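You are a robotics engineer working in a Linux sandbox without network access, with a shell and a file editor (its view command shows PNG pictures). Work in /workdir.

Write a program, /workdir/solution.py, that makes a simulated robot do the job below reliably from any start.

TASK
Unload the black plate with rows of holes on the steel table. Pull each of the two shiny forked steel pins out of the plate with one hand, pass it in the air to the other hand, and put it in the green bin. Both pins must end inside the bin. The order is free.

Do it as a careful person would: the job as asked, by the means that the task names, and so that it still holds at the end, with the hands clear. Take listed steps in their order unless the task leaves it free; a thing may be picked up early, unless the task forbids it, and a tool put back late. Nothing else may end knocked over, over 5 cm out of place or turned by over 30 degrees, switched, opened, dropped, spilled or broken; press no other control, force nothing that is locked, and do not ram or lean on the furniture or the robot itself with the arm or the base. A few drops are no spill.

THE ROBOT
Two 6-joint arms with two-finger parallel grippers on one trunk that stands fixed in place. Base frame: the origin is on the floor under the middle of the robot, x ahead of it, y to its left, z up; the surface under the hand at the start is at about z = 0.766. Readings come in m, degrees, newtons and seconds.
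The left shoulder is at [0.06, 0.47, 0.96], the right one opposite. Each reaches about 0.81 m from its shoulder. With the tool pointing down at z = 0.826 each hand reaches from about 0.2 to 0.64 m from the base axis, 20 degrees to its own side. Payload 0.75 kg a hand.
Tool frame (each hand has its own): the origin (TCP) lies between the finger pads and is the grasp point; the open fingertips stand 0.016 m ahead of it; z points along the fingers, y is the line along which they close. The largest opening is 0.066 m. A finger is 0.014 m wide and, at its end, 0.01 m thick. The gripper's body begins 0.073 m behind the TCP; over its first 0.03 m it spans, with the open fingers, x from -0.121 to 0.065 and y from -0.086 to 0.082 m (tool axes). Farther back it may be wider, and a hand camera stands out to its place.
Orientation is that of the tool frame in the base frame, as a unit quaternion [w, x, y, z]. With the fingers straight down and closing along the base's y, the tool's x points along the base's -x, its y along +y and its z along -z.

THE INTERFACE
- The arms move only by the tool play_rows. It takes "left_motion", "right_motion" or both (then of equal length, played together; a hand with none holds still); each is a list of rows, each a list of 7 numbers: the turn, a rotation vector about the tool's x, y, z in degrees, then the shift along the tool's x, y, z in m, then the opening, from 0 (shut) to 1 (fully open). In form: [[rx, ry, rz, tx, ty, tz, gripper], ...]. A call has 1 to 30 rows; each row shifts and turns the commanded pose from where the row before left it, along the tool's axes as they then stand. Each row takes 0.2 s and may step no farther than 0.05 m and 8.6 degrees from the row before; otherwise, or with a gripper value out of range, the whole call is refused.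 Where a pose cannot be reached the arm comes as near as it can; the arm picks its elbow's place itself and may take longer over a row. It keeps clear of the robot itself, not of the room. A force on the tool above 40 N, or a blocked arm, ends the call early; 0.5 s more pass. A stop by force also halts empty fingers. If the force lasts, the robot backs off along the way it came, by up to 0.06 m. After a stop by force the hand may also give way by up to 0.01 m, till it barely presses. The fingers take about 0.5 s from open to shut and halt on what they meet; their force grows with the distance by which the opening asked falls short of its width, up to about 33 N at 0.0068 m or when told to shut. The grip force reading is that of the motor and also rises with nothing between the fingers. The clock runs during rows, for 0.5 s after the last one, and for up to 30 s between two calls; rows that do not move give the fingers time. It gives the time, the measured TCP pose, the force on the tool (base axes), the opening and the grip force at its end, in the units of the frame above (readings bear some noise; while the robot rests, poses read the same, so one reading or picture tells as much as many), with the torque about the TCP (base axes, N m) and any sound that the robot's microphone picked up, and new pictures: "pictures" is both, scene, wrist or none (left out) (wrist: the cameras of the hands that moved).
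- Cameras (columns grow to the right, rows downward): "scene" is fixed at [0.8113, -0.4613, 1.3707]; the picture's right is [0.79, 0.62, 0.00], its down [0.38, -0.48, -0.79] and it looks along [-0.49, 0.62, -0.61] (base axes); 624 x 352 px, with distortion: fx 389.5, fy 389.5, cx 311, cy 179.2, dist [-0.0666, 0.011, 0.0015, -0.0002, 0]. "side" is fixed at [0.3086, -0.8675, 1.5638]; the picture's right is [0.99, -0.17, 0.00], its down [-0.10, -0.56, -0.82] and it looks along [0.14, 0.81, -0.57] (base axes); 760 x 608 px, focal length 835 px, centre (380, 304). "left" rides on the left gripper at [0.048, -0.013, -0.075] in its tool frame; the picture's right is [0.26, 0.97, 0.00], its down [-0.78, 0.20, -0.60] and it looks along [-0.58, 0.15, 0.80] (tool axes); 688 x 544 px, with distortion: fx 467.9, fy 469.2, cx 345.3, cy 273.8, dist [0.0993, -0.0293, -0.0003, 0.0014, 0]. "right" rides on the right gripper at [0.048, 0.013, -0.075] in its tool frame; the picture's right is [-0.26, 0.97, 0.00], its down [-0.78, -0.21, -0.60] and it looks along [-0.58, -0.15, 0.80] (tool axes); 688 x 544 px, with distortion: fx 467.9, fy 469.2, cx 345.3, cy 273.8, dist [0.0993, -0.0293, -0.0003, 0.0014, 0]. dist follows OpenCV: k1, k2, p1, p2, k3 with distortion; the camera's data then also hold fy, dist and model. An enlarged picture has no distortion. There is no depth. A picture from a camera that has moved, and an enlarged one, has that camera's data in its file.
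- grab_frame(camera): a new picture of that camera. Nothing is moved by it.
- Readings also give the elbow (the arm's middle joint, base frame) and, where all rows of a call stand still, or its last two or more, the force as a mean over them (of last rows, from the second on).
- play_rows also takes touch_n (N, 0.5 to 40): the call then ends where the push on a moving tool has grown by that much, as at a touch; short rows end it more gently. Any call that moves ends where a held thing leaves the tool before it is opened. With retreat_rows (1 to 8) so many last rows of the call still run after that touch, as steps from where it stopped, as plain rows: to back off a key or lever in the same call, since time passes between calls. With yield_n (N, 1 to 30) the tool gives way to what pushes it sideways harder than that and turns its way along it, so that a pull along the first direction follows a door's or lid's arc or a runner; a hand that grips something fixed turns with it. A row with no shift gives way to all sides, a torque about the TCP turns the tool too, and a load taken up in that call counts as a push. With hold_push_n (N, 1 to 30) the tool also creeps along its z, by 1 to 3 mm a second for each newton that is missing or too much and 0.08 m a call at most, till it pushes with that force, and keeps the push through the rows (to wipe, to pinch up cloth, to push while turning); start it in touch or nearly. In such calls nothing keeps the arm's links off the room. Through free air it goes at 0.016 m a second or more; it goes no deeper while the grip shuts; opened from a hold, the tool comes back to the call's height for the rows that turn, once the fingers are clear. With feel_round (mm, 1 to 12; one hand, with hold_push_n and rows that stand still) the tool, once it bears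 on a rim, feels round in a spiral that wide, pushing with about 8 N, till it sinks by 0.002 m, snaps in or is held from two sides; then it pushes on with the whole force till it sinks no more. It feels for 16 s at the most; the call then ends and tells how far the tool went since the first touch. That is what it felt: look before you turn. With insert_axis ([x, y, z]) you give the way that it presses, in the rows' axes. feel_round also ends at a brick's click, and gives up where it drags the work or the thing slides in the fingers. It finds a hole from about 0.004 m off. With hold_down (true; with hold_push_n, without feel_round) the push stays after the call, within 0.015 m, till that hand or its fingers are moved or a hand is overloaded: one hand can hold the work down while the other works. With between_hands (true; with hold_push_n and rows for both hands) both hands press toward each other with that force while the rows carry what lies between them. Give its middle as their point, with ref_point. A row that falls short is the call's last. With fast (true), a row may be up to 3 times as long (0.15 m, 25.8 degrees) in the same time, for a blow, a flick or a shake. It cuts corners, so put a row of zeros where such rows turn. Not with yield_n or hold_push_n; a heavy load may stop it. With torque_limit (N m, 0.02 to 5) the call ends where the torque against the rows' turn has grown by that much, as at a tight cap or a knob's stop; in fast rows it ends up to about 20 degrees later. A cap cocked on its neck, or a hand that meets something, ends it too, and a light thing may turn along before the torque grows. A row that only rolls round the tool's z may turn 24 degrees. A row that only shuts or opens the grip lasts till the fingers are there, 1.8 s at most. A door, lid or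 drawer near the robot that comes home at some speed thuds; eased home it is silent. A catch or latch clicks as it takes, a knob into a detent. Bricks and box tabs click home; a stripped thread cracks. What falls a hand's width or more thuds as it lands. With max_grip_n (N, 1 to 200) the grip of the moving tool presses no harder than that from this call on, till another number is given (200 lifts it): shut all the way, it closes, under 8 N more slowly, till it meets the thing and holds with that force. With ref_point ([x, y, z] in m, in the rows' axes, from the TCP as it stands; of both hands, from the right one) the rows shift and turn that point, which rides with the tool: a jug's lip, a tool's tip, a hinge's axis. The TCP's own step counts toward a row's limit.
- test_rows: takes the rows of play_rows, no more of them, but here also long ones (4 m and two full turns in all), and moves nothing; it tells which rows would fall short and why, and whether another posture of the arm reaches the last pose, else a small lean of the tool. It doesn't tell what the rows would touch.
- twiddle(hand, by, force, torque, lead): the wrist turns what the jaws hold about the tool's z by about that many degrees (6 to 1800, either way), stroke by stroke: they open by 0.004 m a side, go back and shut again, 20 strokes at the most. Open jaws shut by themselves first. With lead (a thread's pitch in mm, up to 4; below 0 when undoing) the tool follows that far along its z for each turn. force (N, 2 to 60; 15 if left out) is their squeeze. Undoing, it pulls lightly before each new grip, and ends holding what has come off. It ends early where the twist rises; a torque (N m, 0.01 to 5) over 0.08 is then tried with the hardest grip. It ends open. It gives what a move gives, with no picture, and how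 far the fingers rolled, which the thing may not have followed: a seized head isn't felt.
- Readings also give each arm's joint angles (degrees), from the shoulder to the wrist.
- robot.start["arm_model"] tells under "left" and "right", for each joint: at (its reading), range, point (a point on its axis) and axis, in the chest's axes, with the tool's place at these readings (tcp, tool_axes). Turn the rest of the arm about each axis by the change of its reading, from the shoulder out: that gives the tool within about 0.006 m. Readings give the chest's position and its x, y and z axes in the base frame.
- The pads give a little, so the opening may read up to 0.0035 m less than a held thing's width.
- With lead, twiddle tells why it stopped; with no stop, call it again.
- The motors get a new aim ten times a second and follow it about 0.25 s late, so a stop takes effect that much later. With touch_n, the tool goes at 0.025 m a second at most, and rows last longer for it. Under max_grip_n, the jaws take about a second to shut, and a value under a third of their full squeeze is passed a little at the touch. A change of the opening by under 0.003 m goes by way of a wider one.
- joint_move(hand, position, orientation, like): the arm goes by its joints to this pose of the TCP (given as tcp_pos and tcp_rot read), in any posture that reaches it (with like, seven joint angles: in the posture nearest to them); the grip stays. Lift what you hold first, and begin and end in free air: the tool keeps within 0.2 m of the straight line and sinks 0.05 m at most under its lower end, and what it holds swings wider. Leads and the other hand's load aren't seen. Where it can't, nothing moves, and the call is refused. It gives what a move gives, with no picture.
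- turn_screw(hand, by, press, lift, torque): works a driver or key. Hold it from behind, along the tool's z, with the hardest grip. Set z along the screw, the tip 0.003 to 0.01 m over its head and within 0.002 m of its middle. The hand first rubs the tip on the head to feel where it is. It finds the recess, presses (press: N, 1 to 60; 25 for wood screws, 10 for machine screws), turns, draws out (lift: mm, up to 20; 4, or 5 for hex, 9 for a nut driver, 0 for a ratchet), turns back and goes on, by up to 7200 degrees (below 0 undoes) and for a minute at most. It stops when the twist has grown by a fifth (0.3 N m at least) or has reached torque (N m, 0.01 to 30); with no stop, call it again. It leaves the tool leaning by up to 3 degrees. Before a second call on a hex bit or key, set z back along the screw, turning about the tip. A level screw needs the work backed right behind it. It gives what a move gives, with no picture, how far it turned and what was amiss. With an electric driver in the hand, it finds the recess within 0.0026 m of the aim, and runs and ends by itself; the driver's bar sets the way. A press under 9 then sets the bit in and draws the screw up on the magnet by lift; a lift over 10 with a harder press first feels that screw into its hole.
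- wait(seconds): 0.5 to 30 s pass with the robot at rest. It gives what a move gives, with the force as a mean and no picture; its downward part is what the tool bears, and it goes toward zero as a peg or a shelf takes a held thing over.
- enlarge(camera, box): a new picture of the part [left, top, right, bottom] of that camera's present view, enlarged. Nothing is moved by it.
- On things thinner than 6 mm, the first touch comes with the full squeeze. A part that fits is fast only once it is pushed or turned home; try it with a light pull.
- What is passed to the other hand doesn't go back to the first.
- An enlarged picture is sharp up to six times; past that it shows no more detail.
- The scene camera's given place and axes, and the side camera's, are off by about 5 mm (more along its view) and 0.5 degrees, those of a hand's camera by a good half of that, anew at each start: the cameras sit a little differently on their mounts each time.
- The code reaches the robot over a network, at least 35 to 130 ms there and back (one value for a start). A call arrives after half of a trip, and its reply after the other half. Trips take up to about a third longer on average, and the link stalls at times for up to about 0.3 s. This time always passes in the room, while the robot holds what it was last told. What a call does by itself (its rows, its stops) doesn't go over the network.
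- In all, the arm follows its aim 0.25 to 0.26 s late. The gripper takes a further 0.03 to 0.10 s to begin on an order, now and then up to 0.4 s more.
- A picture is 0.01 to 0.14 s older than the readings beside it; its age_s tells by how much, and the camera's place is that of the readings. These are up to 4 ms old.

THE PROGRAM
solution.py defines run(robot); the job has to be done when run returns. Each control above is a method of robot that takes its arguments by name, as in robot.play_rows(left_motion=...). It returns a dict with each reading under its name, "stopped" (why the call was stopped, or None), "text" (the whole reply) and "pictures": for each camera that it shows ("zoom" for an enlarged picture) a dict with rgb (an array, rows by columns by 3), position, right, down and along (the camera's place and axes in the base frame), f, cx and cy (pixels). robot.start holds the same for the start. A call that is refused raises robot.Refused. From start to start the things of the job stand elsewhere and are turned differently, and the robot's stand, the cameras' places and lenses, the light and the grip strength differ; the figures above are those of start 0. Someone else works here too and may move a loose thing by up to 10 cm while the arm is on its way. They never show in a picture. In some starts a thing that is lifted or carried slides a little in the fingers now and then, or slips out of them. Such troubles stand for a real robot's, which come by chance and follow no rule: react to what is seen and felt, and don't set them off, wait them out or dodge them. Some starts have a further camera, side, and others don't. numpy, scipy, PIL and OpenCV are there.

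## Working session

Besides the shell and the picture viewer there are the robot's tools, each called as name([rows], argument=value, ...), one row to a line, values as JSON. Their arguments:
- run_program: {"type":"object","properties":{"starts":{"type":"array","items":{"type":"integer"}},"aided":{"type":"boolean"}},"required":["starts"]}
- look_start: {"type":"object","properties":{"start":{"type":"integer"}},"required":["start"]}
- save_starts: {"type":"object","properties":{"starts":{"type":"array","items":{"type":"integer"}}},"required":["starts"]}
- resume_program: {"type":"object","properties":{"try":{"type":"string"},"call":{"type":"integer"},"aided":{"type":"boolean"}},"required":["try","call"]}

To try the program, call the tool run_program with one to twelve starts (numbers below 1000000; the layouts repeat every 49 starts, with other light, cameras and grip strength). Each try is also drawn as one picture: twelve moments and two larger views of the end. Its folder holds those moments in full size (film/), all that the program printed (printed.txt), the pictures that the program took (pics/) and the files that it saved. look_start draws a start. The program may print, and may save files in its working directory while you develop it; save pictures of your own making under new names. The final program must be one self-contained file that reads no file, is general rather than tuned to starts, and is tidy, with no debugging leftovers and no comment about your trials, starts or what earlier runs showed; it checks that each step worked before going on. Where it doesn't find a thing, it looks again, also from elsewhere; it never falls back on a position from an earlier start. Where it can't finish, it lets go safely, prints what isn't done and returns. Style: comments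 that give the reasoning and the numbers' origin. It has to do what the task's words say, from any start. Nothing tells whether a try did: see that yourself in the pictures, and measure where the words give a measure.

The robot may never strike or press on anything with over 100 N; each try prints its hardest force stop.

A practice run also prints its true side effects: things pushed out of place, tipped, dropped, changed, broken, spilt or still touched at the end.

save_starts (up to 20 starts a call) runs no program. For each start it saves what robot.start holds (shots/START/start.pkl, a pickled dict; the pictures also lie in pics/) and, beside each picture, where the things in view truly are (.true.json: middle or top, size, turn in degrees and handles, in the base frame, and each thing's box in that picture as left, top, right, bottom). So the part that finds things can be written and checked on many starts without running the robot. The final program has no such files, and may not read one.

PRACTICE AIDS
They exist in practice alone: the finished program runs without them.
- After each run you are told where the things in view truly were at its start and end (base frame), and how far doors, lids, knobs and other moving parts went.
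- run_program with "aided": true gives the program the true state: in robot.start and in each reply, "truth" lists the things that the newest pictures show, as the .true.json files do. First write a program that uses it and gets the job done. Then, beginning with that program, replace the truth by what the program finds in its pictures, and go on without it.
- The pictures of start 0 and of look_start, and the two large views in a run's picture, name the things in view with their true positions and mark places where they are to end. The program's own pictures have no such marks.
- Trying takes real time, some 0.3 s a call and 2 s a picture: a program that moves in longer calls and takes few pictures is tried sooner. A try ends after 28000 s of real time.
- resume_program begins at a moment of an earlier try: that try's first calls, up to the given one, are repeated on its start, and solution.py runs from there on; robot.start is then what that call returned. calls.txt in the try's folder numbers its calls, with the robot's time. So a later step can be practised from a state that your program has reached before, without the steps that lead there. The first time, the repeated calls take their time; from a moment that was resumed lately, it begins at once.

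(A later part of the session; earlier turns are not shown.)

```bash
cd /workdir && cat build.sh && wc -l src/*.py && cat src/a_head.py src/b_see.py
```

```text
#!/bin/bash
# build.sh final | debug [noside] [rig]
cd /workdir
cat src/a_head.py <(echo; echo) src/b_see.py src/c_arm.py src/d_plan.py src/e_job.py > see.py
cp see.py solution.py
if [ "$1" != final ]; then cat src/z_debug.py >> solution.py; echo "_MODE = '$*'" >> solution.py; fi
python3 -c "import solution" && wc -l see.py
   94 src/a_head.py
  309 src/b_see.py
  152 src/c_arm.py
  224 src/d_plan.py
  336 src/e_job.py
   92 src/z_debug.py
 1207 total
"""Unload the two forked pins from the black plate into the green bin.

The right hand pulls each pin out by its fork and holds it upright over the plate; the left
hand, which alone reaches the bin, takes it by the flange and lays it in the bin.

The arms' readings can be centimetres off the truth, but a hand's camera is fixed to its
fingers. So every grip is steered by fitting the pin's outline in that hand's own picture.
Lengths are in m and angles in degrees, in the base frame unless a comment says otherwise.
"""
from contextlib import suppress
from functools import partial
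from itertools import count, product
from typing import NamedTuple

import cv2
import numpy as np
from scipy.ndimage import gaussian_filter, grey_erosion
from scipy.optimize import differential_evolution, minimize
from scipy.spatial.transform import Rotation

AHEAD, _, UP = np.eye(3)

# Sizes of the things, measured in calibrated pictures.
TABLE_Z, PLATE_Z, RIM_Z = 0.750, 0.766, 0.810
PLATE_HALF = np.array([0.165, 0.220])
BIN_HALF = np.array([0.065, 0.095])
PIN_LENGTH, PIN_RADIUS = 0.068, 0.009
SEATED_Z = TABLE_Z + PIN_LENGTH / 2  # of the middle of a pin that stands in its hole
# The pin's turned outline as (height over its foot, radius): shank, flange, neck, collar,
# neck and the base of the fork. The prongs are left out, since they may face any way.
PIN_PROFILE = np.array([
    (0, 0), (0, 6), (16.4, 6), (16.4, 9), (20.5, 9), (22.1, 6.6), (28.9, 6.6), (30.2, 8.7),
    (38, 8.7), (40.2, 5.5), (46.2, 5.5), (49.2, 8.3), (54.2, 8.3), (54.2, 0)]) / 1000
# Stretches of that outline: all of it, what stands out of the plate, and what hangs free
# below the fingers that hold the fork.
WHOLE, ABOVE_PLATE, BELOW_FORK = (0.0, 0.068), (0.017, 0.068), (0.0, 0.042)
# A standing pin matches 0.5 to 0.75 of its outline, a lying one 0.35 to 0.6 and clutter up to
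# about 0.33. Following a pin that is known asks for less than finding one, and seeing one on
# the bin's plain floor for less still.
FOUND, FOLLOWED, GLIMPSED = 0.42, 0.33, 0.25


class Failed(Exception):
    """A step did not work."""


class Pin(NamedTuple):
    mid: np.ndarray
    axis: np.ndarray  # from the foot to the fork
    score: float = 0.0  # the share of its outline that a picture bore out

    def point(self, height):
        return self.mid + (height - PIN_LENGTH / 2) * self.axis

    @property
    def standing(self):
        return self.axis[2] > np.cos(np.radians(14))  # twice the error of the readings

    @property
    def at_rest(self):
        """Whether it stands, or lies level or with one end up on the plate's edge."""
        low = self.mid[2] - (PIN_LENGTH / 2 if self.standing else PIN_RADIUS)
        on_ground = TABLE_Z - 0.028 < low < PLATE_Z + 0.028  # a hand sees heights that far off
        return on_ground and (self.standing or abs(self.axis[2]) < np.sin(np.radians(22)))


class Place(NamedTuple):
    """Where a thing stands on the table."""
    xy: np.ndarray
    yaw: float

    def to_base(self, xy, z):
        return turn(UP, self.yaw) @ [*xy, 0] + [*self.xy, z]

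    def to_own(self, points):
        return (points - [*self.xy, 0]) @ turn(UP, self.yaw)


def unit(v):
    return v / np.linalg.norm(v, axis=-1, keepdims=True)


def turn(axis, degrees):
    return Rotation.from_rotvec(np.multiply(axis, degrees), degrees=True).as_matrix()


def across(axis, hint):
    """Two unit vectors square to the axis and to each other, the first nearest the hint."""
    first = unit(hint - (hint @ axis) * axis)
    return first, np.cross(axis, first)


def grid(*values):
    return np.array(list(product(*values)), float)
# ---------------------------------------------------------------- seeing

def project(picture, points):
    """The pixels of these points, and whether each is in the picture."""
    ray = points - picture["position"]
    depth = np.maximum(ray @ picture["along"], 1e-3)
    x, y = ray @ picture["right"] / depth, ray @ picture["down"] / depth
    k1, k2, p1, p2, k3 = picture.get("dist", np.zeros(5))
    r2 = np.minimum(x * x + y * y, 2.0)  # farther out the lens formula folds back
    gain = 1 + r2 * (k1 + r2 * (k2 + r2 * k3))
    u = picture["cx"] + picture["f"] * (x * gain + 2 * p1 * x * y + p2 * (r2 + 2 * x * x))
    v = picture["cy"] + picture.get("fy", picture["f"]) * (
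        y * gain + 2 * p2 * x * y + p1 * (r2 + 2 * y * y))
    rows, columns = picture["rgb"].shape[:2]
    seen = (r2 < 2.0) & (u > 2) & (u < columns - 3) & (v > 2) & (v < rows - 3)
    return np.stack([u, v], -1).astype(np.float32), seen


class View:
    """A picture laid out on a square of a plane: `step` m a pixel, columns along `hint`."""

    def __init__(self, picture, centre, normal, hint, half, step):
        self.eye, self.centre, self.normal, self.step = picture["position"], centre, normal, step
        self.u, self.v = across(normal, hint)
        self.size = round(half / step)
        ticks = np.arange(-self.size, self.size + 1)
        self.points = self.point(np.stack(np.meshgrid(ticks, ticks), -1) + self.size)
        pixels, self.seen = project(picture, self.points)
        # Blur by about one of the view's pixels, and at least enough to calm the grain.
        blur = max(0.7, 0.8 * step * picture["f"] / np.linalg.norm(centre - self.eye))
        smooth = cv2.GaussianBlur(picture["rgb"].astype(np.float32), (0, 0), blur)
        self.rgb = cv2.remap(smooth, pixels, None, cv2.INTER_CUBIC, None, cv2.BORDER_REPLICATE)

    def point(self, pixel):
        return self.centre + (pixel - self.size) * self.step @ np.array([self.u, self.v])

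    def pixel(self, points):
        ray = points - self.eye
        ray = ray * ((self.centre - self.eye) @ self.normal / (ray @ self.normal))[..., None]
        return (self.eye + ray - self.centre) @ np.c_[self.u, self.v] / self.step + self.size

    def slopes(self):
        """The gradient of each colour, by ratio, so that the exposure does not matter."""
        level = np.log(np.maximum(self.rgb, 0) + 20)
        slope = cv2.Sobel(level, -1, 1, 0) + 1j * cv2.Sobel(level, -1, 0, 1)
        return slope / 8 * self.seen[..., None]

    def edges(self, blur):
        """Thin edges as vectors of twice their direction, of length 1 on a clear edge.

        Steel mirrors its surroundings, so neither the sign nor the strength of an edge can be
        foretold. With doubled angles, a matching edge counts 1 and clutter cancels out.
        """
        doubled = (self.slopes() ** 2).mean(2)
        strength, angle = np.sqrt(np.abs(doubled)), np.angle(doubled) / 2
        here = np.indices(strength.shape)[::-1].transpose(1, 2, 0)
        ahead = np.dstack([np.cos(angle), np.sin(angle)])
        for side in (ahead, -ahead):
            beside = cv2.remap(strength, (here + side).astype(np.float32), None, cv2.INTER_LINEAR)
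            doubled *= strength >= beside
        doubled /= strength ** 2 + 0.015 ** 2  # 1.5 % a pixel is about the grain
        field = np.dstack([doubled.real, doubled.imag]) * blur * np.sqrt(2 * np.pi)
        return cv2.GaussianBlur(field.astype(np.float32), (0, 0), blur)

    def marks(self, outline, pin):
        """Where the outline lies in this view, and the edge vectors that it should meet."""
        axes = np.array([*across(pin.axis, self.eye - pin.mid), pin.axis])
        points, tangents = pin.point(0) + outline[0] @ axes, outline[1] @ axes
        pixels = self.pixel(points)
        along = self.pixel(points + 1e-4 * tangents) - pixels
        length = np.linalg.norm(along, axis=1) + 1e-9
        wanted = (along[:, 1] - 1j * along[:, 0]) ** 2 / length / length.sum()
        return pixels, np.c_[wanted.real, wanted.imag]


def best_shift(field, pixels, wanted, reach):
    """Slide marks over a field by up to `reach` pixels: the best match and its shift."""
    cells = np.round(pixels).astype(int)
    low = cells.min(0)
    size = cells.max(0) - low + 1
    stamp = np.zeros((size[1], size[0], 2), np.float32)
    np.add.at(stamp, tuple((cells - low).T[::-1]), wanted)
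    crop = np.c_[np.eye(2), reach - low]
    window = cv2.warpAffine(field, crop, tuple(size + 2 * reach), flags=cv2.INTER_NEAREST)
    _, score, _, where = cv2.minMaxLoc(cv2.matchTemplate(window, stamp, cv2.TM_CCORR))
    return score, np.array(where) - reach


def pin_outline(pin, eye, stretch):
    """Points 1 mm apart on the pin's rims and contours that the eye sees, with tangents.

    They are in the pin's axes: x toward the eye, z along the pin from its foot.
    """
    gap = 0.001
    eye_z = (eye - pin.point(0)) @ pin.axis
    eye_x = np.linalg.norm(eye - pin.point(eye_z))
    points, tangents = [], []
    for (z0, r0), (z1, r1) in zip(PIN_PROFILE[1:-1], PIN_PROFILE[2:]):
        a = np.linspace(0, 2 * np.pi, int(2 * np.pi * r0 / gap), endpoint=False)
        points.append(np.c_[r0 * np.cos(a), r0 * np.sin(a), z0 + 0 * a])
        tangents.append(np.c_[-np.sin(a), np.cos(a), 0 * a])
        # The line of sight grazes a cone where the cone's normal is square to it.
        cosine = (r0 + (r1 - r0) / (z1 - z0) * (eye_z - z0)) / eye_x if z1 > z0 else 1
        for side in (1, -1) if abs(cosine) < 1 else ():
            out = np.array([cosine, side * np.sqrt(1 - cosine ** 2), 0])
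            line = (r1 - r0) * out + (z1 - z0) * UP
            steps = int(np.linalg.norm(line) / gap)
            points.append(r0 * out + z0 * UP + np.outer((np.arange(steps) + 0.5) / steps, line))
            tangents.append(np.tile(unit(line), (steps, 1)))
    points, tangents = np.vstack(points), np.vstack(tangents)
    sight = unit([eye_x, 0, eye_z] - points)[:, None] * (gap * np.r_[0.5, 1:30])[:, None]
    x, y, z = (points[:, None] + sight).T
    hidden = (np.hypot(x, y) < np.interp(z, *PIN_PROFILE.T, 0, 0) - gap / 10).any(0)
    keep = ~hidden & (points[:, 2] >= stretch[0]) & (points[:, 2] <= stretch[1])
    return points[keep], tangents[keep]


def cone(axis, swing):
    """The directions within `swing` degrees of this one, in the coarse fit's steps."""
    turns = grid(*[range(-swing, swing + 1, 5)] * 2)
    turns = turns[np.hypot(*turns.T) <= swing] @ across(axis, np.eye(3)[np.abs(axis).argmin()])
    return turn(turns, 1) @ axis


def fit_pin(picture, mid, axes, stretch, reach):
    """The pin that best fits the picture, within `reach` m of `mid` and near one of the axes.

    The picture's edges fix it sideways, and its known size gives the distance.
    """
    eye = picture["position"]
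    distance, sight = np.linalg.norm(mid - eye), unit(mid - eye)
    step = max(0.0006, distance / picture["f"])

    # Coarse: distances 6 % apart and turns 5 degrees apart keep the ends within the blur.
    view = View(picture, mid, sight, picture["right"], PIN_LENGTH + reach, step)
    field, found = view.edges(1.4), []
    depths = np.linspace(-reach, reach, 2 * round(reach / distance / 0.06 + 0.2) + 1) + distance
    for axis in axes:
        outline = pin_outline(Pin(mid, axis), eye, stretch)
        for depth in depths:
            marks = view.marks(outline, Pin(eye + depth * sight, axis))
            score, shift = best_shift(field, *marks, round(reach / step))
            found.append(Pin(eye + depth * unit(view.point(view.size + shift) - eye), axis, score))
    found.sort(key=lambda pin: -pin.score)
    return max((polish(picture, pin, stretch) for pin in found[:3]), key=lambda pin: pin.score)


def polish(picture, pin, stretch):
    """Climb from a coarse fit to the nearest best one."""
    eye = picture["position"]
    distance, sight = np.linalg.norm(pin.mid - eye), unit(pin.mid - eye)
    step = max(0.0004, 0.8 * distance / picture["f"])
    view = View(picture, pin.mid, sight, pin.axis, 0.8 * PIN_LENGTH, step)
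    # One unit of each of the five freedoms moves the outline's ends by about a pixel.
    angle = step / 0.025
    shifts = np.array([step * view.u, step * view.v, angle * distance * sight])
    turns = np.array([angle * sight, 2 * angle * view.v])

    def moved(x):
        return Pin(pin.mid + x[:3] @ shifts, Rotation.from_rotvec(x[3:] @ turns).apply(pin.axis))

    def misfit(x, field, outline):
        pixels, wanted = view.marks(outline, moved(x))
        met = cv2.remap(field, pixels[None].astype(np.float32), None, cv2.INTER_LINEAR)
        return -(met[0] * wanted).sum()

    x = np.zeros(5)
    for blur in (2.0, 1.2):
        simplex = x + 1.5 * np.vstack([np.zeros(5), np.eye(5)])
        result = minimize(misfit, x, (view.edges(blur), pin_outline(moved(x), eye, stretch)),
                          "Nelder-Mead", bounds=[(-8, 8)] * 5,
                          options={"initial_simplex": simplex, "xatol": 0.1, "fatol": 1e-3})
        x = result.x
    # Seen from straight above, a standing pin is all rings, which any hole in the plate matches.
    pin = moved(x)
    from_above = pin.standing and -pin.axis @ sight > np.cos(np.radians(20))
    return pin._replace(score=0.0 if from_above else -result.fun)


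def scan_for_pins(picture, centre, half):
    """Yield the pins, standing or lying, that the picture shows in a square about the centre.

    Turned steel is dense in edges that cross, while the plate and the bin have straight ones.
    So the busiest patches of a pin's size are tried in turn, each wiped out before the next.
    """
    view = View(picture, centre, UP, AHEAD, half + PIN_LENGTH / 2, 0.001)
    slope = view.slopes().mean(2)
    doubled = slope ** 2 / (np.abs(slope) ** 2 + 0.08 ** 2)  # the table's grain is weaker
    busy = gaussian_filter(np.abs(doubled), 2.5) - np.abs(gaussian_filter(doubled, 2.5))
    headings = np.exp(1j * np.radians(np.arange(0, 180, 15)))

    def patch(size, middle, heading, width):
        rows, columns = np.indices((size, size))
        own = (columns - middle[0] + 1j * (rows - middle[1])) / heading * view.step
        return (np.abs(own.real) < PIN_LENGTH / 2) & (np.abs(own.imag) < width)

    stamps = [1.0 * patch(71, (35, 35), heading, PIN_RADIUS) for heading in headings]
    pins = []
    for _ in range(4):
        rating = np.array([cv2.filter2D(busy, -1, stamp) for stamp in stamps])
        best, *middle = np.unravel_index(rating.argmax(), rating.shape)
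        middle, heading = np.array(middle[::-1]), headings[best]
        spot = view.point(middle)
        ray = (view.eye - spot) / (view.eye - spot)[2]
        upright = spot + ray * (SEATED_Z - spot[2])
        fits = [fit_pin(picture, upright, cone(UP, 10), ABOVE_PLATE, 0.025),
                fit_pin(picture, spot, turn(UP, grid(range(0, 360, 5))) @ AHEAD, WHOLE, 0.02)]
        pin = max(fits, key=lambda fit: fit.score * fit.at_rest)
        if pin.score * pin.at_rest > GLIMPSED and apart(pin, pins, 1.5 * PIN_RADIUS):
            yield pin
            pins.append(pin)
            foot, top = view.pixel(np.array([pin.point(0), pin.point(PIN_LENGTH)]))
            middle, heading = (foot + top) / 2, unit(top - foot) @ [1, 1j]
        busy[patch(len(busy), middle, heading, PIN_RADIUS + 0.004)] = 0


def apart(pin, others, distance):
    return all(np.linalg.norm((pin.mid - other.mid)[:2]) > distance for other in others)


def table_view(picture, z, step):
    """The picture laid out level over all that the arms reach; columns along x, rows along y."""
    return View(picture, np.array([0.5, 0.0, z]), UP, AHEAD, 0.6, step)


def find_plate(pictures):
    """The place of the dark rectangle of the plate's size, or None.

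    Only its border is matched, since lamps are mirrored in its face.
    """
    field = 0
    for picture in pictures:
        view = table_view(picture, (TABLE_Z + PLATE_Z) / 2, 0.003)
        slope = view.slopes().mean(2)
        slope /= np.abs(slope) + 0.1  # 10 % a pixel counts half: shading counts for little
        field = field + np.dstack([slope.real, slope.imag]).astype(np.float32)
    field = cv2.GaussianBlur(field / len(pictures), (0, 0), 2.0)
    t = np.linspace(-1, 1, 120)
    border = np.vstack([np.c_[t * 0 + s, t][:, ::k] for s in (1, -1) for k in (1, -1)])
    outward = np.trunc(border) / len(border)
    found = []
    for yaw in np.arange(-90, 90, 1.5):
        spin = turn(UP, yaw)[:2, :2].T
        pixels = border * PLATE_HALF @ spin / view.step + view.size
        score, shift = best_shift(field, pixels, outward @ spin, round(0.4 / view.step))
        found.append((score, Place(view.point(view.size + shift)[:2], yaw)))
    score, place = max(found, key=lambda item: item[0])
    return place if score > 0.14 else None  # the plate rates 0.2 to 0.36, clutter about 0.1


def bin_evidence(view):
    """Each pixel's vote: 1 if green, -0.5 if it shows the bare table, else 0 (it may hide it).

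    The table's vote is the weaker one, since bright things in front look much like it.
    """
    red, green, blue = view.rgb.transpose(2, 0, 1)
    is_green = (green > 1.25 * red + 4) & (green > 1.15 * blue + 4)
    brightness = view.rgb.min(2)
    is_table = ~is_green & (brightness > 90) & (blue < 1.2 * red)
    return ((is_green - 0.5 * is_table) * view.seen).astype(np.float32)


def lies_in_bin(picture, pin):
    """Whether it is bare steel with green on both sides. Its place alone is not sure enough."""
    view = View(picture, pin.mid, UP, pin.axis, PIN_LENGTH / 2, 0.002)
    green = bin_evidence(view) > 0
    one, _, other = (third.mean() for third in np.array_split(green, 3))
    return not pin.standing and green[view.size].mean() < 0.15 and min(one, other) > 0.2


def find_bin(sightings, known=None):
    """The bin's place from (picture, how far off it may be in m) pairs, or None.

    Each picture rates every place by the votes inside the bin's silhouette, and may be shifted
    at a price that goes by its own error. A known place only settles what they leave open.
    """
    step, yaws = 0.004, np.arange(-90, 90, 4)
    cell = (100 * step) ** 2  # ratings are in cm2 of the picture explained
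    views = [table_view(picture, RIM_Z, step) for picture, _ in sightings]
    votes = [bin_evidence(view) for view in views]
    grid = views[0].points
    green = cv2.blur(sum(np.maximum(vote, 0) for vote in votes), (30, 30))
    if green.max() * 30 ** 2 * cell < 25:  # a tenth of the bin
        return None
    near = grid[np.unravel_index(green.argmax(), green.shape)][:2]
    corners = np.array(list(product((1, -1), (1, -1)))) * BIN_HALF
    shifts = np.arange(-15, 16) * step
    for _ in range(2):  # the silhouette depends a little on the place
        rating = np.zeros((len(yaws), *green.shape))
        for view, vote, (_, error) in zip(views, votes, sightings):
            inside = []
            for yaw in yaws:
                box = [Place(near, yaw).to_base(c, z) for c in corners for z in (TABLE_Z, RIM_Z)]
                hull = view.pixel(np.array(box)) - view.pixel(np.array([*near, RIM_Z])) + 50
                stamp = np.zeros((101, 101), np.float32)
                cv2.fillConvexPoly(stamp, cv2.convexHull(np.round(hull).astype(np.int32)), cell)
                inside.append(cv2.filter2D(vote, -1, stamp, borderType=cv2.BORDER_CONSTANT))
            price = -3 * (shifts / error) ** 2
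            loss = grey_erosion(-np.array(inside), structure=price[None, :, None])
            rating -= grey_erosion(loss, structure=price[None, None, :])
        if known is not None:
            moved = ((grid[..., :2] - known.xy) ** 2).sum(2) / 0.015 ** 2
            turned = (((yaws - known.yaw + 90) % 180 - 90) / 5) ** 2
            rating -= np.minimum(3 * (moved + turned[:, None, None]), 15)
        best, row, column = np.unravel_index(rating.argmax(), rating.shape)
        near = grid[row, column, :2]
    return Place(near, float(yaws[best]))
```

```bash
cd /workdir && cat src/c_arm.py src/d_plan.py
```

```text
# ---------------------------------------------------------------- moving
#
# A pose is six numbers: the TCP's x, y and z, then three turns away from pointing straight
# down. Tilt swings the fingers outward in the arm's own plane, lean swings them sideways, and
# roll turns the hand about them. Most functions also take many poses, one to a row.

UPPER_ARM, FOREARM, HAND = 0.3057, 0.300, 0.1997  # between the joints of the arm model
LOWEST_UPPER_ARM = 8.8  # its elevation at the end of the shoulder joint's range
LAST_JOINT = 175  # its range either way
FULL_GAP = 0.066
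# Balls (x, y, z, radius in the tool's axes) that wrap the hand: the fingers' rail, the block
# on its back, the camera, and the wrist. Then those of one finger, from its gripping face.
HAND_BALLS = np.array([
    (0, -0.06, -0.098, 0.028), (0, 0, -0.098, 0.028), (0, 0.06, -0.098, 0.028),
    (-0.05, 0, -0.1, 0.025), (-0.095, 0, -0.1, 0.032), (0.047, 0, -0.085, 0.02),
    (0, 0, -0.15, 0.04), (0, 0, -HAND, 0.04)])
FINGER_BALLS = np.array([
    (0, 0.005, 0.009, 0.007), (0, 0.011, -0.02, 0.012), (0, 0.018, -0.05, 0.018)])


class Blocked(Failed):
    """A move ended early."""


class Dropped(Failed):
    """The pin has left the fingers."""

    def __init__(self, where, text):
        super().__init__(text)
        self.where = where


def shifted(pose, shift):
    return pose + np.r_[shift, 0, 0, 0]


class Arm:
    def __init__(self, robot, side, readings):
        self.robot, self.side, self.readings = robot, side, readings
        self.shoulder = np.add(readings["chest position"], readings["arm_model"][side]["point"][1])
        self.aim = self.pose  # rows count from the commanded pose, so it is kept track of
        self.opening = FULL_GAP
        self.pin = None  # the pin that it holds, in the tool's axes
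        self.exit = None  # from a tight spot, the pose to go to before any other

    @property
    def pose(self):
        pos = np.array(self.readings[f"{self.side}_tcp_pos"])
        axes = Rotation.from_quat(np.roll(self.readings[f"{self.side}_tcp_rot"], -1)).as_matrix()
        angles = Rotation.from_matrix(self.upright(pos).T @ axes).as_euler("YXZ", degrees=True)
        return np.r_[pos, angles * [-1, 1, 1]]

    @property
    def gap(self):
        return self.readings[f"{self.side}_finger_gap"]

    def upright(self, pos):
        """The tool's axes when it points down and closes square to the arm's plane."""
        offset = pos - self.shoulder
        bearing = np.degrees(np.arctan2(offset[..., 1:2], offset[..., :1]))
        return turn(UP, bearing) * [-1, 1, -1]

    def axes(self, pose):
        swing = Rotation.from_euler("YXZ", pose[..., 3:] * [-1, 1, 1], degrees=True)
        return self.upright(pose[..., :3]) @ swing.as_matrix()

    def held_pin(self):
        axes = self.axes(self.pose)
        return Pin(self.pose[:3] + axes @ self.pin.mid, axes @ self.pin.axis)

    def note_held(self, pin):
        """Remember how this pin sits in the fingers, which centre it and square it up."""
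        axes = self.axes(self.pose) * [1, 0, 1]
        self.pin = Pin((pin.mid - self.pose[:3]) @ axes, unit(pin.axis @ axes))

    def joints(self, poses):
        """The wrist, the elbow, and the reach to spare (1 is ample, 0 is none) at each pose."""
        x, y, z = self.axes(poses).transpose(2, 0, 1)
        wrist = poses[:, :3] - HAND * z
        offset = wrist - self.shoulder
        span = np.linalg.norm(offset, axis=1, keepdims=True)
        cosine = (UPPER_ARM ** 2 + span ** 2 - FOREARM ** 2) / (2 * UPPER_ARM * span)
        rise = np.arcsin(offset[:, 2:] / span) + np.arccos(np.minimum(cosine, 1))
        outward = unit(offset * [1, 1, 0])
        elbow = self.shoulder + UPPER_ARM * (np.cos(rise) * outward + np.sin(rise) * UP)
        # The wrist's hinge is square to forearm and hand. It must be well bent to lean, and the
        # last joint, which counts from it, takes up the twist that leaning brings.
        hinge = np.cross(unit(wrist - elbow), z)
        bend = (hinge * np.cross(UP, outward)).sum(1)
        lean, roll = poses[:, 4:].T
        twist = np.degrees(np.arctan2((hinge * x).sum(1), (hinge * y).sum(1))) - roll
        spare = [(UPPER_ARM + FOREARM - span[:, 0]) / 0.015,
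                 (np.degrees(rise[:, 0]) - LOWEST_UPPER_ARM) / 3,
                 np.where(np.abs(lean) > 1.5, bend / 0.3, 1),
                 (LAST_JOINT - np.abs(roll + (twist + 90) % 180 - 90)) / 8]
        return wrist, elbow, np.min(spare, 0)

    def move(self, *poses, speed=0.15):
        """Go through these poses on straight lines, and come to rest at the last."""
        rows = []
        for pose in poses:
            # A row lasts 0.2 s and may turn 8.6 degrees; 7 keeps clear of that limit.
            for steps in count(int(np.linalg.norm((pose - self.aim)[:3]) / (0.2 * speed)) + 1):
                way = np.linspace(self.aim, pose, steps + 1)
                axes = Rotation.from_matrix(self.axes(way))
                turns = (axes[:-1].inv() * axes[1:]).as_rotvec(degrees=True)
                if np.linalg.norm(turns, axis=1).max() < 7:
                    break
            rows += np.c_[turns, axes[:-1].inv().apply(np.diff(way[:, :3], axis=0))].tolist()
            self.aim = pose
        self.play(rows + [[0.0] * 6] * 2)

    def set_gap(self, gap):
        self.opening = gap
        if gap > 0:
            self.pin = None
        self.play([[0.0] * 6])

    def play(self, rows):
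        rows = [row + [self.opening / FULL_GAP] for row in rows]
        for first in range(0, len(rows), 30):
            reply = self.robot.play_rows(**{f"{self.side}_motion": rows[first:first + 30]})
            self.readings.update(reply)
            short = "out of reach" in reply["text"]
            if short:
                self.anchor()
            if short or reply["stopped"]:
                self.aim = self.pose
            self.check_hold()
            if short or reply["stopped"]:
                raise Blocked(f"the {self.side} arm {'fell short' if short else 'was stopped'}")

    def anchor(self):
        """Make the measured pose the commanded one, which is unknown after rows fell short."""
        pos, rot, joints = (self.readings[f"{self.side}_{name}"]
                            for name in ("tcp_pos", "tcp_rot", "joint angles"))
        with suppress(self.robot.Refused):
            self.robot.joint_move(hand=self.side, position=pos, orientation=rot, like=joints)

    def holds(self):
        # The pin is 11 to 18 mm thick, and up to 3.5 mm of that sinks into the pads.
        return 0.006 < self.gap < 0.026

    def check_hold(self):
        if self.pin is not None and not self.holds():
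            self.pin = None
            raise Dropped(self.pose[:3], f"the pin slipped out of the {self.side} hand")

    def look(self):
        return self.robot.grab_frame(camera=self.side)["pictures"][self.side]


# ---------------------------------------------------------------- choosing poses

# The bench buffer overhangs the bin's side of the table. It and the plate are both bolted down,
# so it is laid out in the plate's axes, as measured in the pictures: its axle's x and z, the
# (from y, to y, radius) of spindle, wheel, boss and motor, and the corners of its base.
BUFFER_AXLE = np.array([0.087, 1.003])
BUFFER_PARTS = [(0.327, 0.52, 0.016), (0.375, 0.415, 0.076), (0.51, 0.57, 0.04), (0.56, 1.2, 0.09)]
BUFFER_BASE = np.array([(-0.205, 0.495, TABLE_Z), (0.325, 1.2, 0.81)])
BARE_TABLE = np.array([(-0.18, -0.30), (0.32, 0.45)])  # where a pin can roll to, in the same axes
BOARD_X, BOARD_Z = 0.19, 0.85  # the front edge of the board that the arms stand on

# Over the middle of the plate, either hand has the reach and the room to turn any way.
OPEN_SPACE = np.array([0.36, 0.0, 0.895])
HOVER_Z = 0.875  # the fingertips clear the rim by 2 cm even when the arm sags
# Heights on the pin to grip it at. The first two keep the two hands' fingers apart.
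FORK_GRIP, FLANGE_GRIP, MIDDLE_GRIP = 0.052, 0.016, PIN_LENGTH / 2
# Openings: round a standing pin, and narrower where the fingers come down beside a lying one.
STANDING_GAP, LYING_GAP, RELEASE_GAP = 0.05, 0.04, 0.035
FINGERTIP = np.array([0.007, 0.014, 0.016])  # its outer corner, with a pin in the fingers
SAME_PIN = 0.06  # two looks may disagree on a pin's place by up to this much
TURN_COST = np.array([1e-3, 1e-3, 4e-4])  # a degree's share of a pose's worth; it settles ties
# In the tool's axes: the hand's camera, and a point that it sees and no finger hides.
CAMERA, CLEAR_VIEW = np.array([0.048, 0, -0.075]), np.array([-0.07, 0, 0.17])


def outside(excess):
    """The distance to a box or drum, from how far a point lies beyond each of its bounds."""
    return np.linalg.norm(np.maximum(excess, 0), axis=-1) + np.minimum(excess.max(-1), 0)


def hovering(pose):
    return np.where(np.arange(6) == 2, HOVER_Z, pose)


def way_in(axes, slope=25):
    """The direction in which a hand with these axes closes in, at least this steeply down.

    It lies 20 degrees from the fingers toward the camera's axis, which keeps the pin in view.
    """
    way = axes @ turn([0, -1, 0], 20)[:, 2]
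    way[..., 2] = np.minimum(way[..., 2], -np.sin(np.radians(slope)))
    return unit(way)


def hanging_tilt(own_axis):
    """The tilt at which a pin that lies this way in the tool's axes hangs foot down."""
    return np.degrees(np.arctan2(-own_axis[..., 0], -own_axis[..., 2]))


def can_hang(own_axis):
    """Whether it can hang so between the hands: beyond level, their bodies would meet."""
    return (hanging_tilt(own_axis) > 25) & (hanging_tilt(own_axis) < 98)


class Landing(NamedTuple):
    """How the fingers come down round a lying pin."""
    pose: np.ndarray
    gap: float
    worth: float  # 1 at best, and useless below 0


class Room:
    """What stands around the hands, and the poses that keep clear of it."""

    def __init__(self):
        self.plate = self.bin = None
        self.waiting = []  # the seated pins whose turn has not come
        self.tried = []  # the poses in which a hand has come down on a lying pin

    def on_table(self, point):
        own = self.plate.to_own(point)[:2]
        return (own > BARE_TABLE[0]).all() and (own < BARE_TABLE[1]).all()

    def is_free(self, pin):
        """Whether this is a pin for sure, and not one that waits for its turn."""
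        if not pin.standing:
            return pin.score > FOLLOWED and self.on_table(pin.mid)
        on_plate = outside(np.abs(self.plate.to_own(pin.mid)[:2]) - PLATE_HALF) < 0.02
        return pin.score > FOUND and on_plate and apart(pin, self.waiting, SAME_PIN)

    def ease(self, arm, poses, gap=None):
        """How safe each pose is: 1 with all margins kept, 0 at a touch or at the end of reach."""
        low = [FINGER_BALLS, FINGER_BALLS * [1, -1, 1, 1]]  # these may come down to the table
        if arm.pin is not None:
            low.append([[*arm.pin.point(height), PIN_RADIUS] for height in (0.009, 0.034, 0.059)])
        balls = np.vstack([HAND_BALLS, *low])
        spread = np.zeros((len(balls), 3))
        spread[len(HAND_BALLS):, 1] = np.sign(np.vstack(low)[:, 1]) / 2
        in_tool = balls[:, :3] + np.multiply.outer(arm.gap if gap is None else gap, spread)
        wrist, elbow, spare = arm.joints(poses)
        hand = poses[:, None, :3] + in_tool @ arm.axes(poses).transpose(0, 2, 1)
        centres = np.hstack([hand, np.linspace(wrist, elbow, 6, axis=1)[:, 1:]])
        radii = np.r_[balls[:, 3], [0.035] * 5]
        margins = [spare]

        def keep(margin, *excess):
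            distance = outside(np.dstack(excess))
            margins.append((distance - radii[:distance.shape[1]]).min(1) / margin)

        # The buffer gets the widest margin, since it is only known from the fixed cameras.
        own, height = self.plate.to_own(centres), centres[..., 2]
        off_axle = np.linalg.norm(own[..., ::2] - BUFFER_AXLE, axis=2)
        for first, last, radius in BUFFER_PARTS:
            keep(0.055, first - own[..., 1], own[..., 1] - last, off_axle - radius)
        keep(0.03, np.maximum(BUFFER_BASE[0] - own, own - BUFFER_BASE[1]))
        keep(0.03, centres[..., 0] - BOARD_X, height - BOARD_Z)
        keep(0.015, height[:, :len(HAND_BALLS)] - PLATE_Z)
        if self.bin is not None:
            keep(0.028, np.abs(self.beyond_walls(centres)), height - RIM_Z)
        for pin in self.waiting:
            off_axis = np.linalg.norm((centres - pin.mid)[..., :2], axis=2)
            keep(0.028, off_axis - PIN_RADIUS, height - TABLE_Z - PIN_LENGTH)
        return np.minimum(np.min(margins, 0), 1)

    def beyond_walls(self, points):
        """How far points lie outside the bin, seen from above; below 0 inside it."""
        return outside(np.abs(self.bin.to_own(points)[..., :2]) - BIN_HALF)

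    def route(self, arm, goal):
        """The poses on the way to the goal: through the open space if that is clearly safer.

        There the hand does not lean, so its wrist can pass through straight without flipping.
        """
        first, second = (np.r_[OPEN_SPACE, max(pose[3], 15), 0, pose[5]]
                         for pose in (arm.aim, goal))

        def worth(stops):
            way = np.vstack([np.linspace(a, b, 15) for a, b in zip([arm.aim, *stops], stops)])
            return min(self.ease(arm, way).min(), 0.8) - 0.1 * len(stops)

        return max([goal], [first, goal], [second, goal], [first, second, goal], key=worth)

    def view_pose(self, arm, spot, roll):
        """A safe pose that shows this spot, with about this roll, or None if there is none."""
        poses = grid(*spot[:, None], range(0, 41, 10), range(-45, 46, 15), range(-140, 141, 20))
        back = np.c_[arm.axes(poses) @ CLEAR_VIEW, np.zeros((len(poses), 3))]
        views = np.vstack([poses - distance * back for distance in (1, 1.3, 1.6)])
        ease = self.ease(arm, views, FULL_GAP) * (views[:, 2] > HOVER_Z + 0.01)
        # From 30 degrees off upright, a standing pin shows its side and the bin most of its floor.
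        slant = np.degrees(np.arccos(-arm.axes(views)[:, 2] @ unit(CLEAR_VIEW - CAMERA)))
        cost = np.linalg.norm(views[:, :3] - spot, axis=1) + ((slant - 30) / 70) ** 2
        cost += np.abs(views[:, 3:] - [0, 0, roll]) @ [3e-4, 1e-3, 7e-4]
        best = np.argmax(ease - cost)
        return views[best] if ease[best] > 0.5 else None

    def side_grip(self, arm, height, tilts, pin):
        """The pose that grips an upright pin at this height, its foot toward the tool's x.

        Earlier tilts are preferred. At the end of its reach, the arm grips with the fingertips.
        """
        poses = grid(*pin.point(height)[:, None], tilts, [0], [0])
        own = pin.axis @ arm.axes(poses)
        poses[:, 5] = np.degrees(np.arctan2(-own[:, 1], -own[:, 0]))
        short = np.repeat([0, 0.003, 0.006], len(poses))
        cost = np.tile(np.linspace(0, 0.1, len(poses)), 3) + 80 * short
        poses = np.tile(poses, (3, 1))
        poses[:, :3] -= short[:, None] * arm.axes(poses)[:, :, 2]
        return poses[np.argmax(self.ease(arm, poses, arm.opening) - cost)]

    def ground_pose(self, arm, point, misfit):
        """The best way to set the fingertips on the ground beside this point of a lying pin.

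        `misfit` tells by how many degrees the pin lies askew of given tool axes. The fingers
        turn it as they shut, but at 55 degrees it is as wide as they can open.
        """
        point = point - 0.004 * UP  # so that they do touch, whatever the readings' error
        poses = grid(*point[:, None], range(-20, 61, 5), range(-40, 41, 5), range(-165, 166, 5))
        axes = arm.axes(poses)
        climb, askew = np.abs(axes[:, 2]), misfit(axes) / 55
        # Unless the fingers close level, the lower one lands while the other is still too high.
        # At 28 degrees neither would get below the pin's equator, and the readings may add 6.
        slant = np.degrees(np.arcsin(climb[:, 1])) / 18
        cost = askew ** 2 + slant ** 2 + np.abs(poses[:, 3:]) @ TURN_COST
        for pose in self.tried:  # what has not worked once is unlikely to work the next time
            cost += 0.3 * (np.abs(poses - pose) < [0.04, 0.04, 0.04, 12, 12, 30]).all(1)
        poses[:, :3] -= ((climb @ FINGERTIP - PIN_RADIUS) / climb[:, 2])[:, None] * axes[:, :, 2]
        poses, axes, askew, cost = (each[cost < 1] for each in (poses, axes, askew, cost))
        gaps = LYING_GAP + (FULL_GAP - LYING_GAP) * askew
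        back = np.c_[way_in(axes), np.zeros((len(poses), 3))]
        ease = np.min([self.ease(arm, poses - d * back, gaps) for d in (0, 0.05, 0.1)], 0)
        best = np.argmax(ease * (1 - cost))
        return Landing(poses[best], gaps[best], ease[best] * (1 - cost[best]))

    def top_grip(self, arm, height, pin):
        """How to grip a lying pin at this height; at the fork, so that it can be passed on."""
        def misfit(axes):
            own = pin.axis @ axes
            askew, end_on = np.degrees(np.arcsin(np.abs([own[:, 1], own @ unit(CAMERA)])))
            askew = np.hypot(askew, np.maximum(end_on - 50, 0))  # end on, its turn hardly shows
            return np.where(can_hang(own) | (height != FORK_GRIP), askew, 90)

        return self.ground_pose(arm, pin.point(height), misfit)

    def drop_pose(self, arm):
        """Where the hand lets go: low in the bin, and as clear of everything as can be."""
        start, ends = arm.aim, np.array([arm.pin.point(0), arm.pin.point(PIN_LENGTH)])

        def placed(own):
            return np.c_[own[:, :2] @ turn(UP, self.bin.yaw)[:2, :2].T + self.bin.xy, own[:, 2:]]

        def tips(poses):
            return poses[:, None, :3] + ends @ arm.axes(poses).transpose(0, 2, 1)

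        def ease(poses):
            way = [self.ease(arm, start + s * (hovering(poses) - start)) for s in (0.5, 0.75, 1)]
            return np.min([*way, self.ease(arm, poses, RELEASE_GAP),
                           -self.beyond_walls(tips(poses)).max(1) / 0.03,
                           (tips(poses)[..., 2].min(1) - TABLE_Z - PIN_RADIUS) / 0.02], 0)

        def cost(own):
            # Of equally safe poses, the one with the shorter fall and the smaller turn is better.
            poses = placed(own.T)
            turning = np.abs(poses - start)[:, 3:] @ TURN_COST
            return 8 * tips(poses)[..., 2].mean(1) + turning - ease(poses)

        bounds = [*np.outer(BIN_HALF, [-1, 1]), (0.788, 0.83), (-20, 40), (-50, 50), (-120, 120)]
        best = differential_evolution(cost, bounds, popsize=30, maxiter=60, tol=0, seed=0,
                                      polish=False, updating="deferred", vectorized=True)
        pose = placed(best.x[None])
        if ease(pose) < 0.2:
            raise Failed("the left hand cannot get into the bin safely")
        return pose[0]
```

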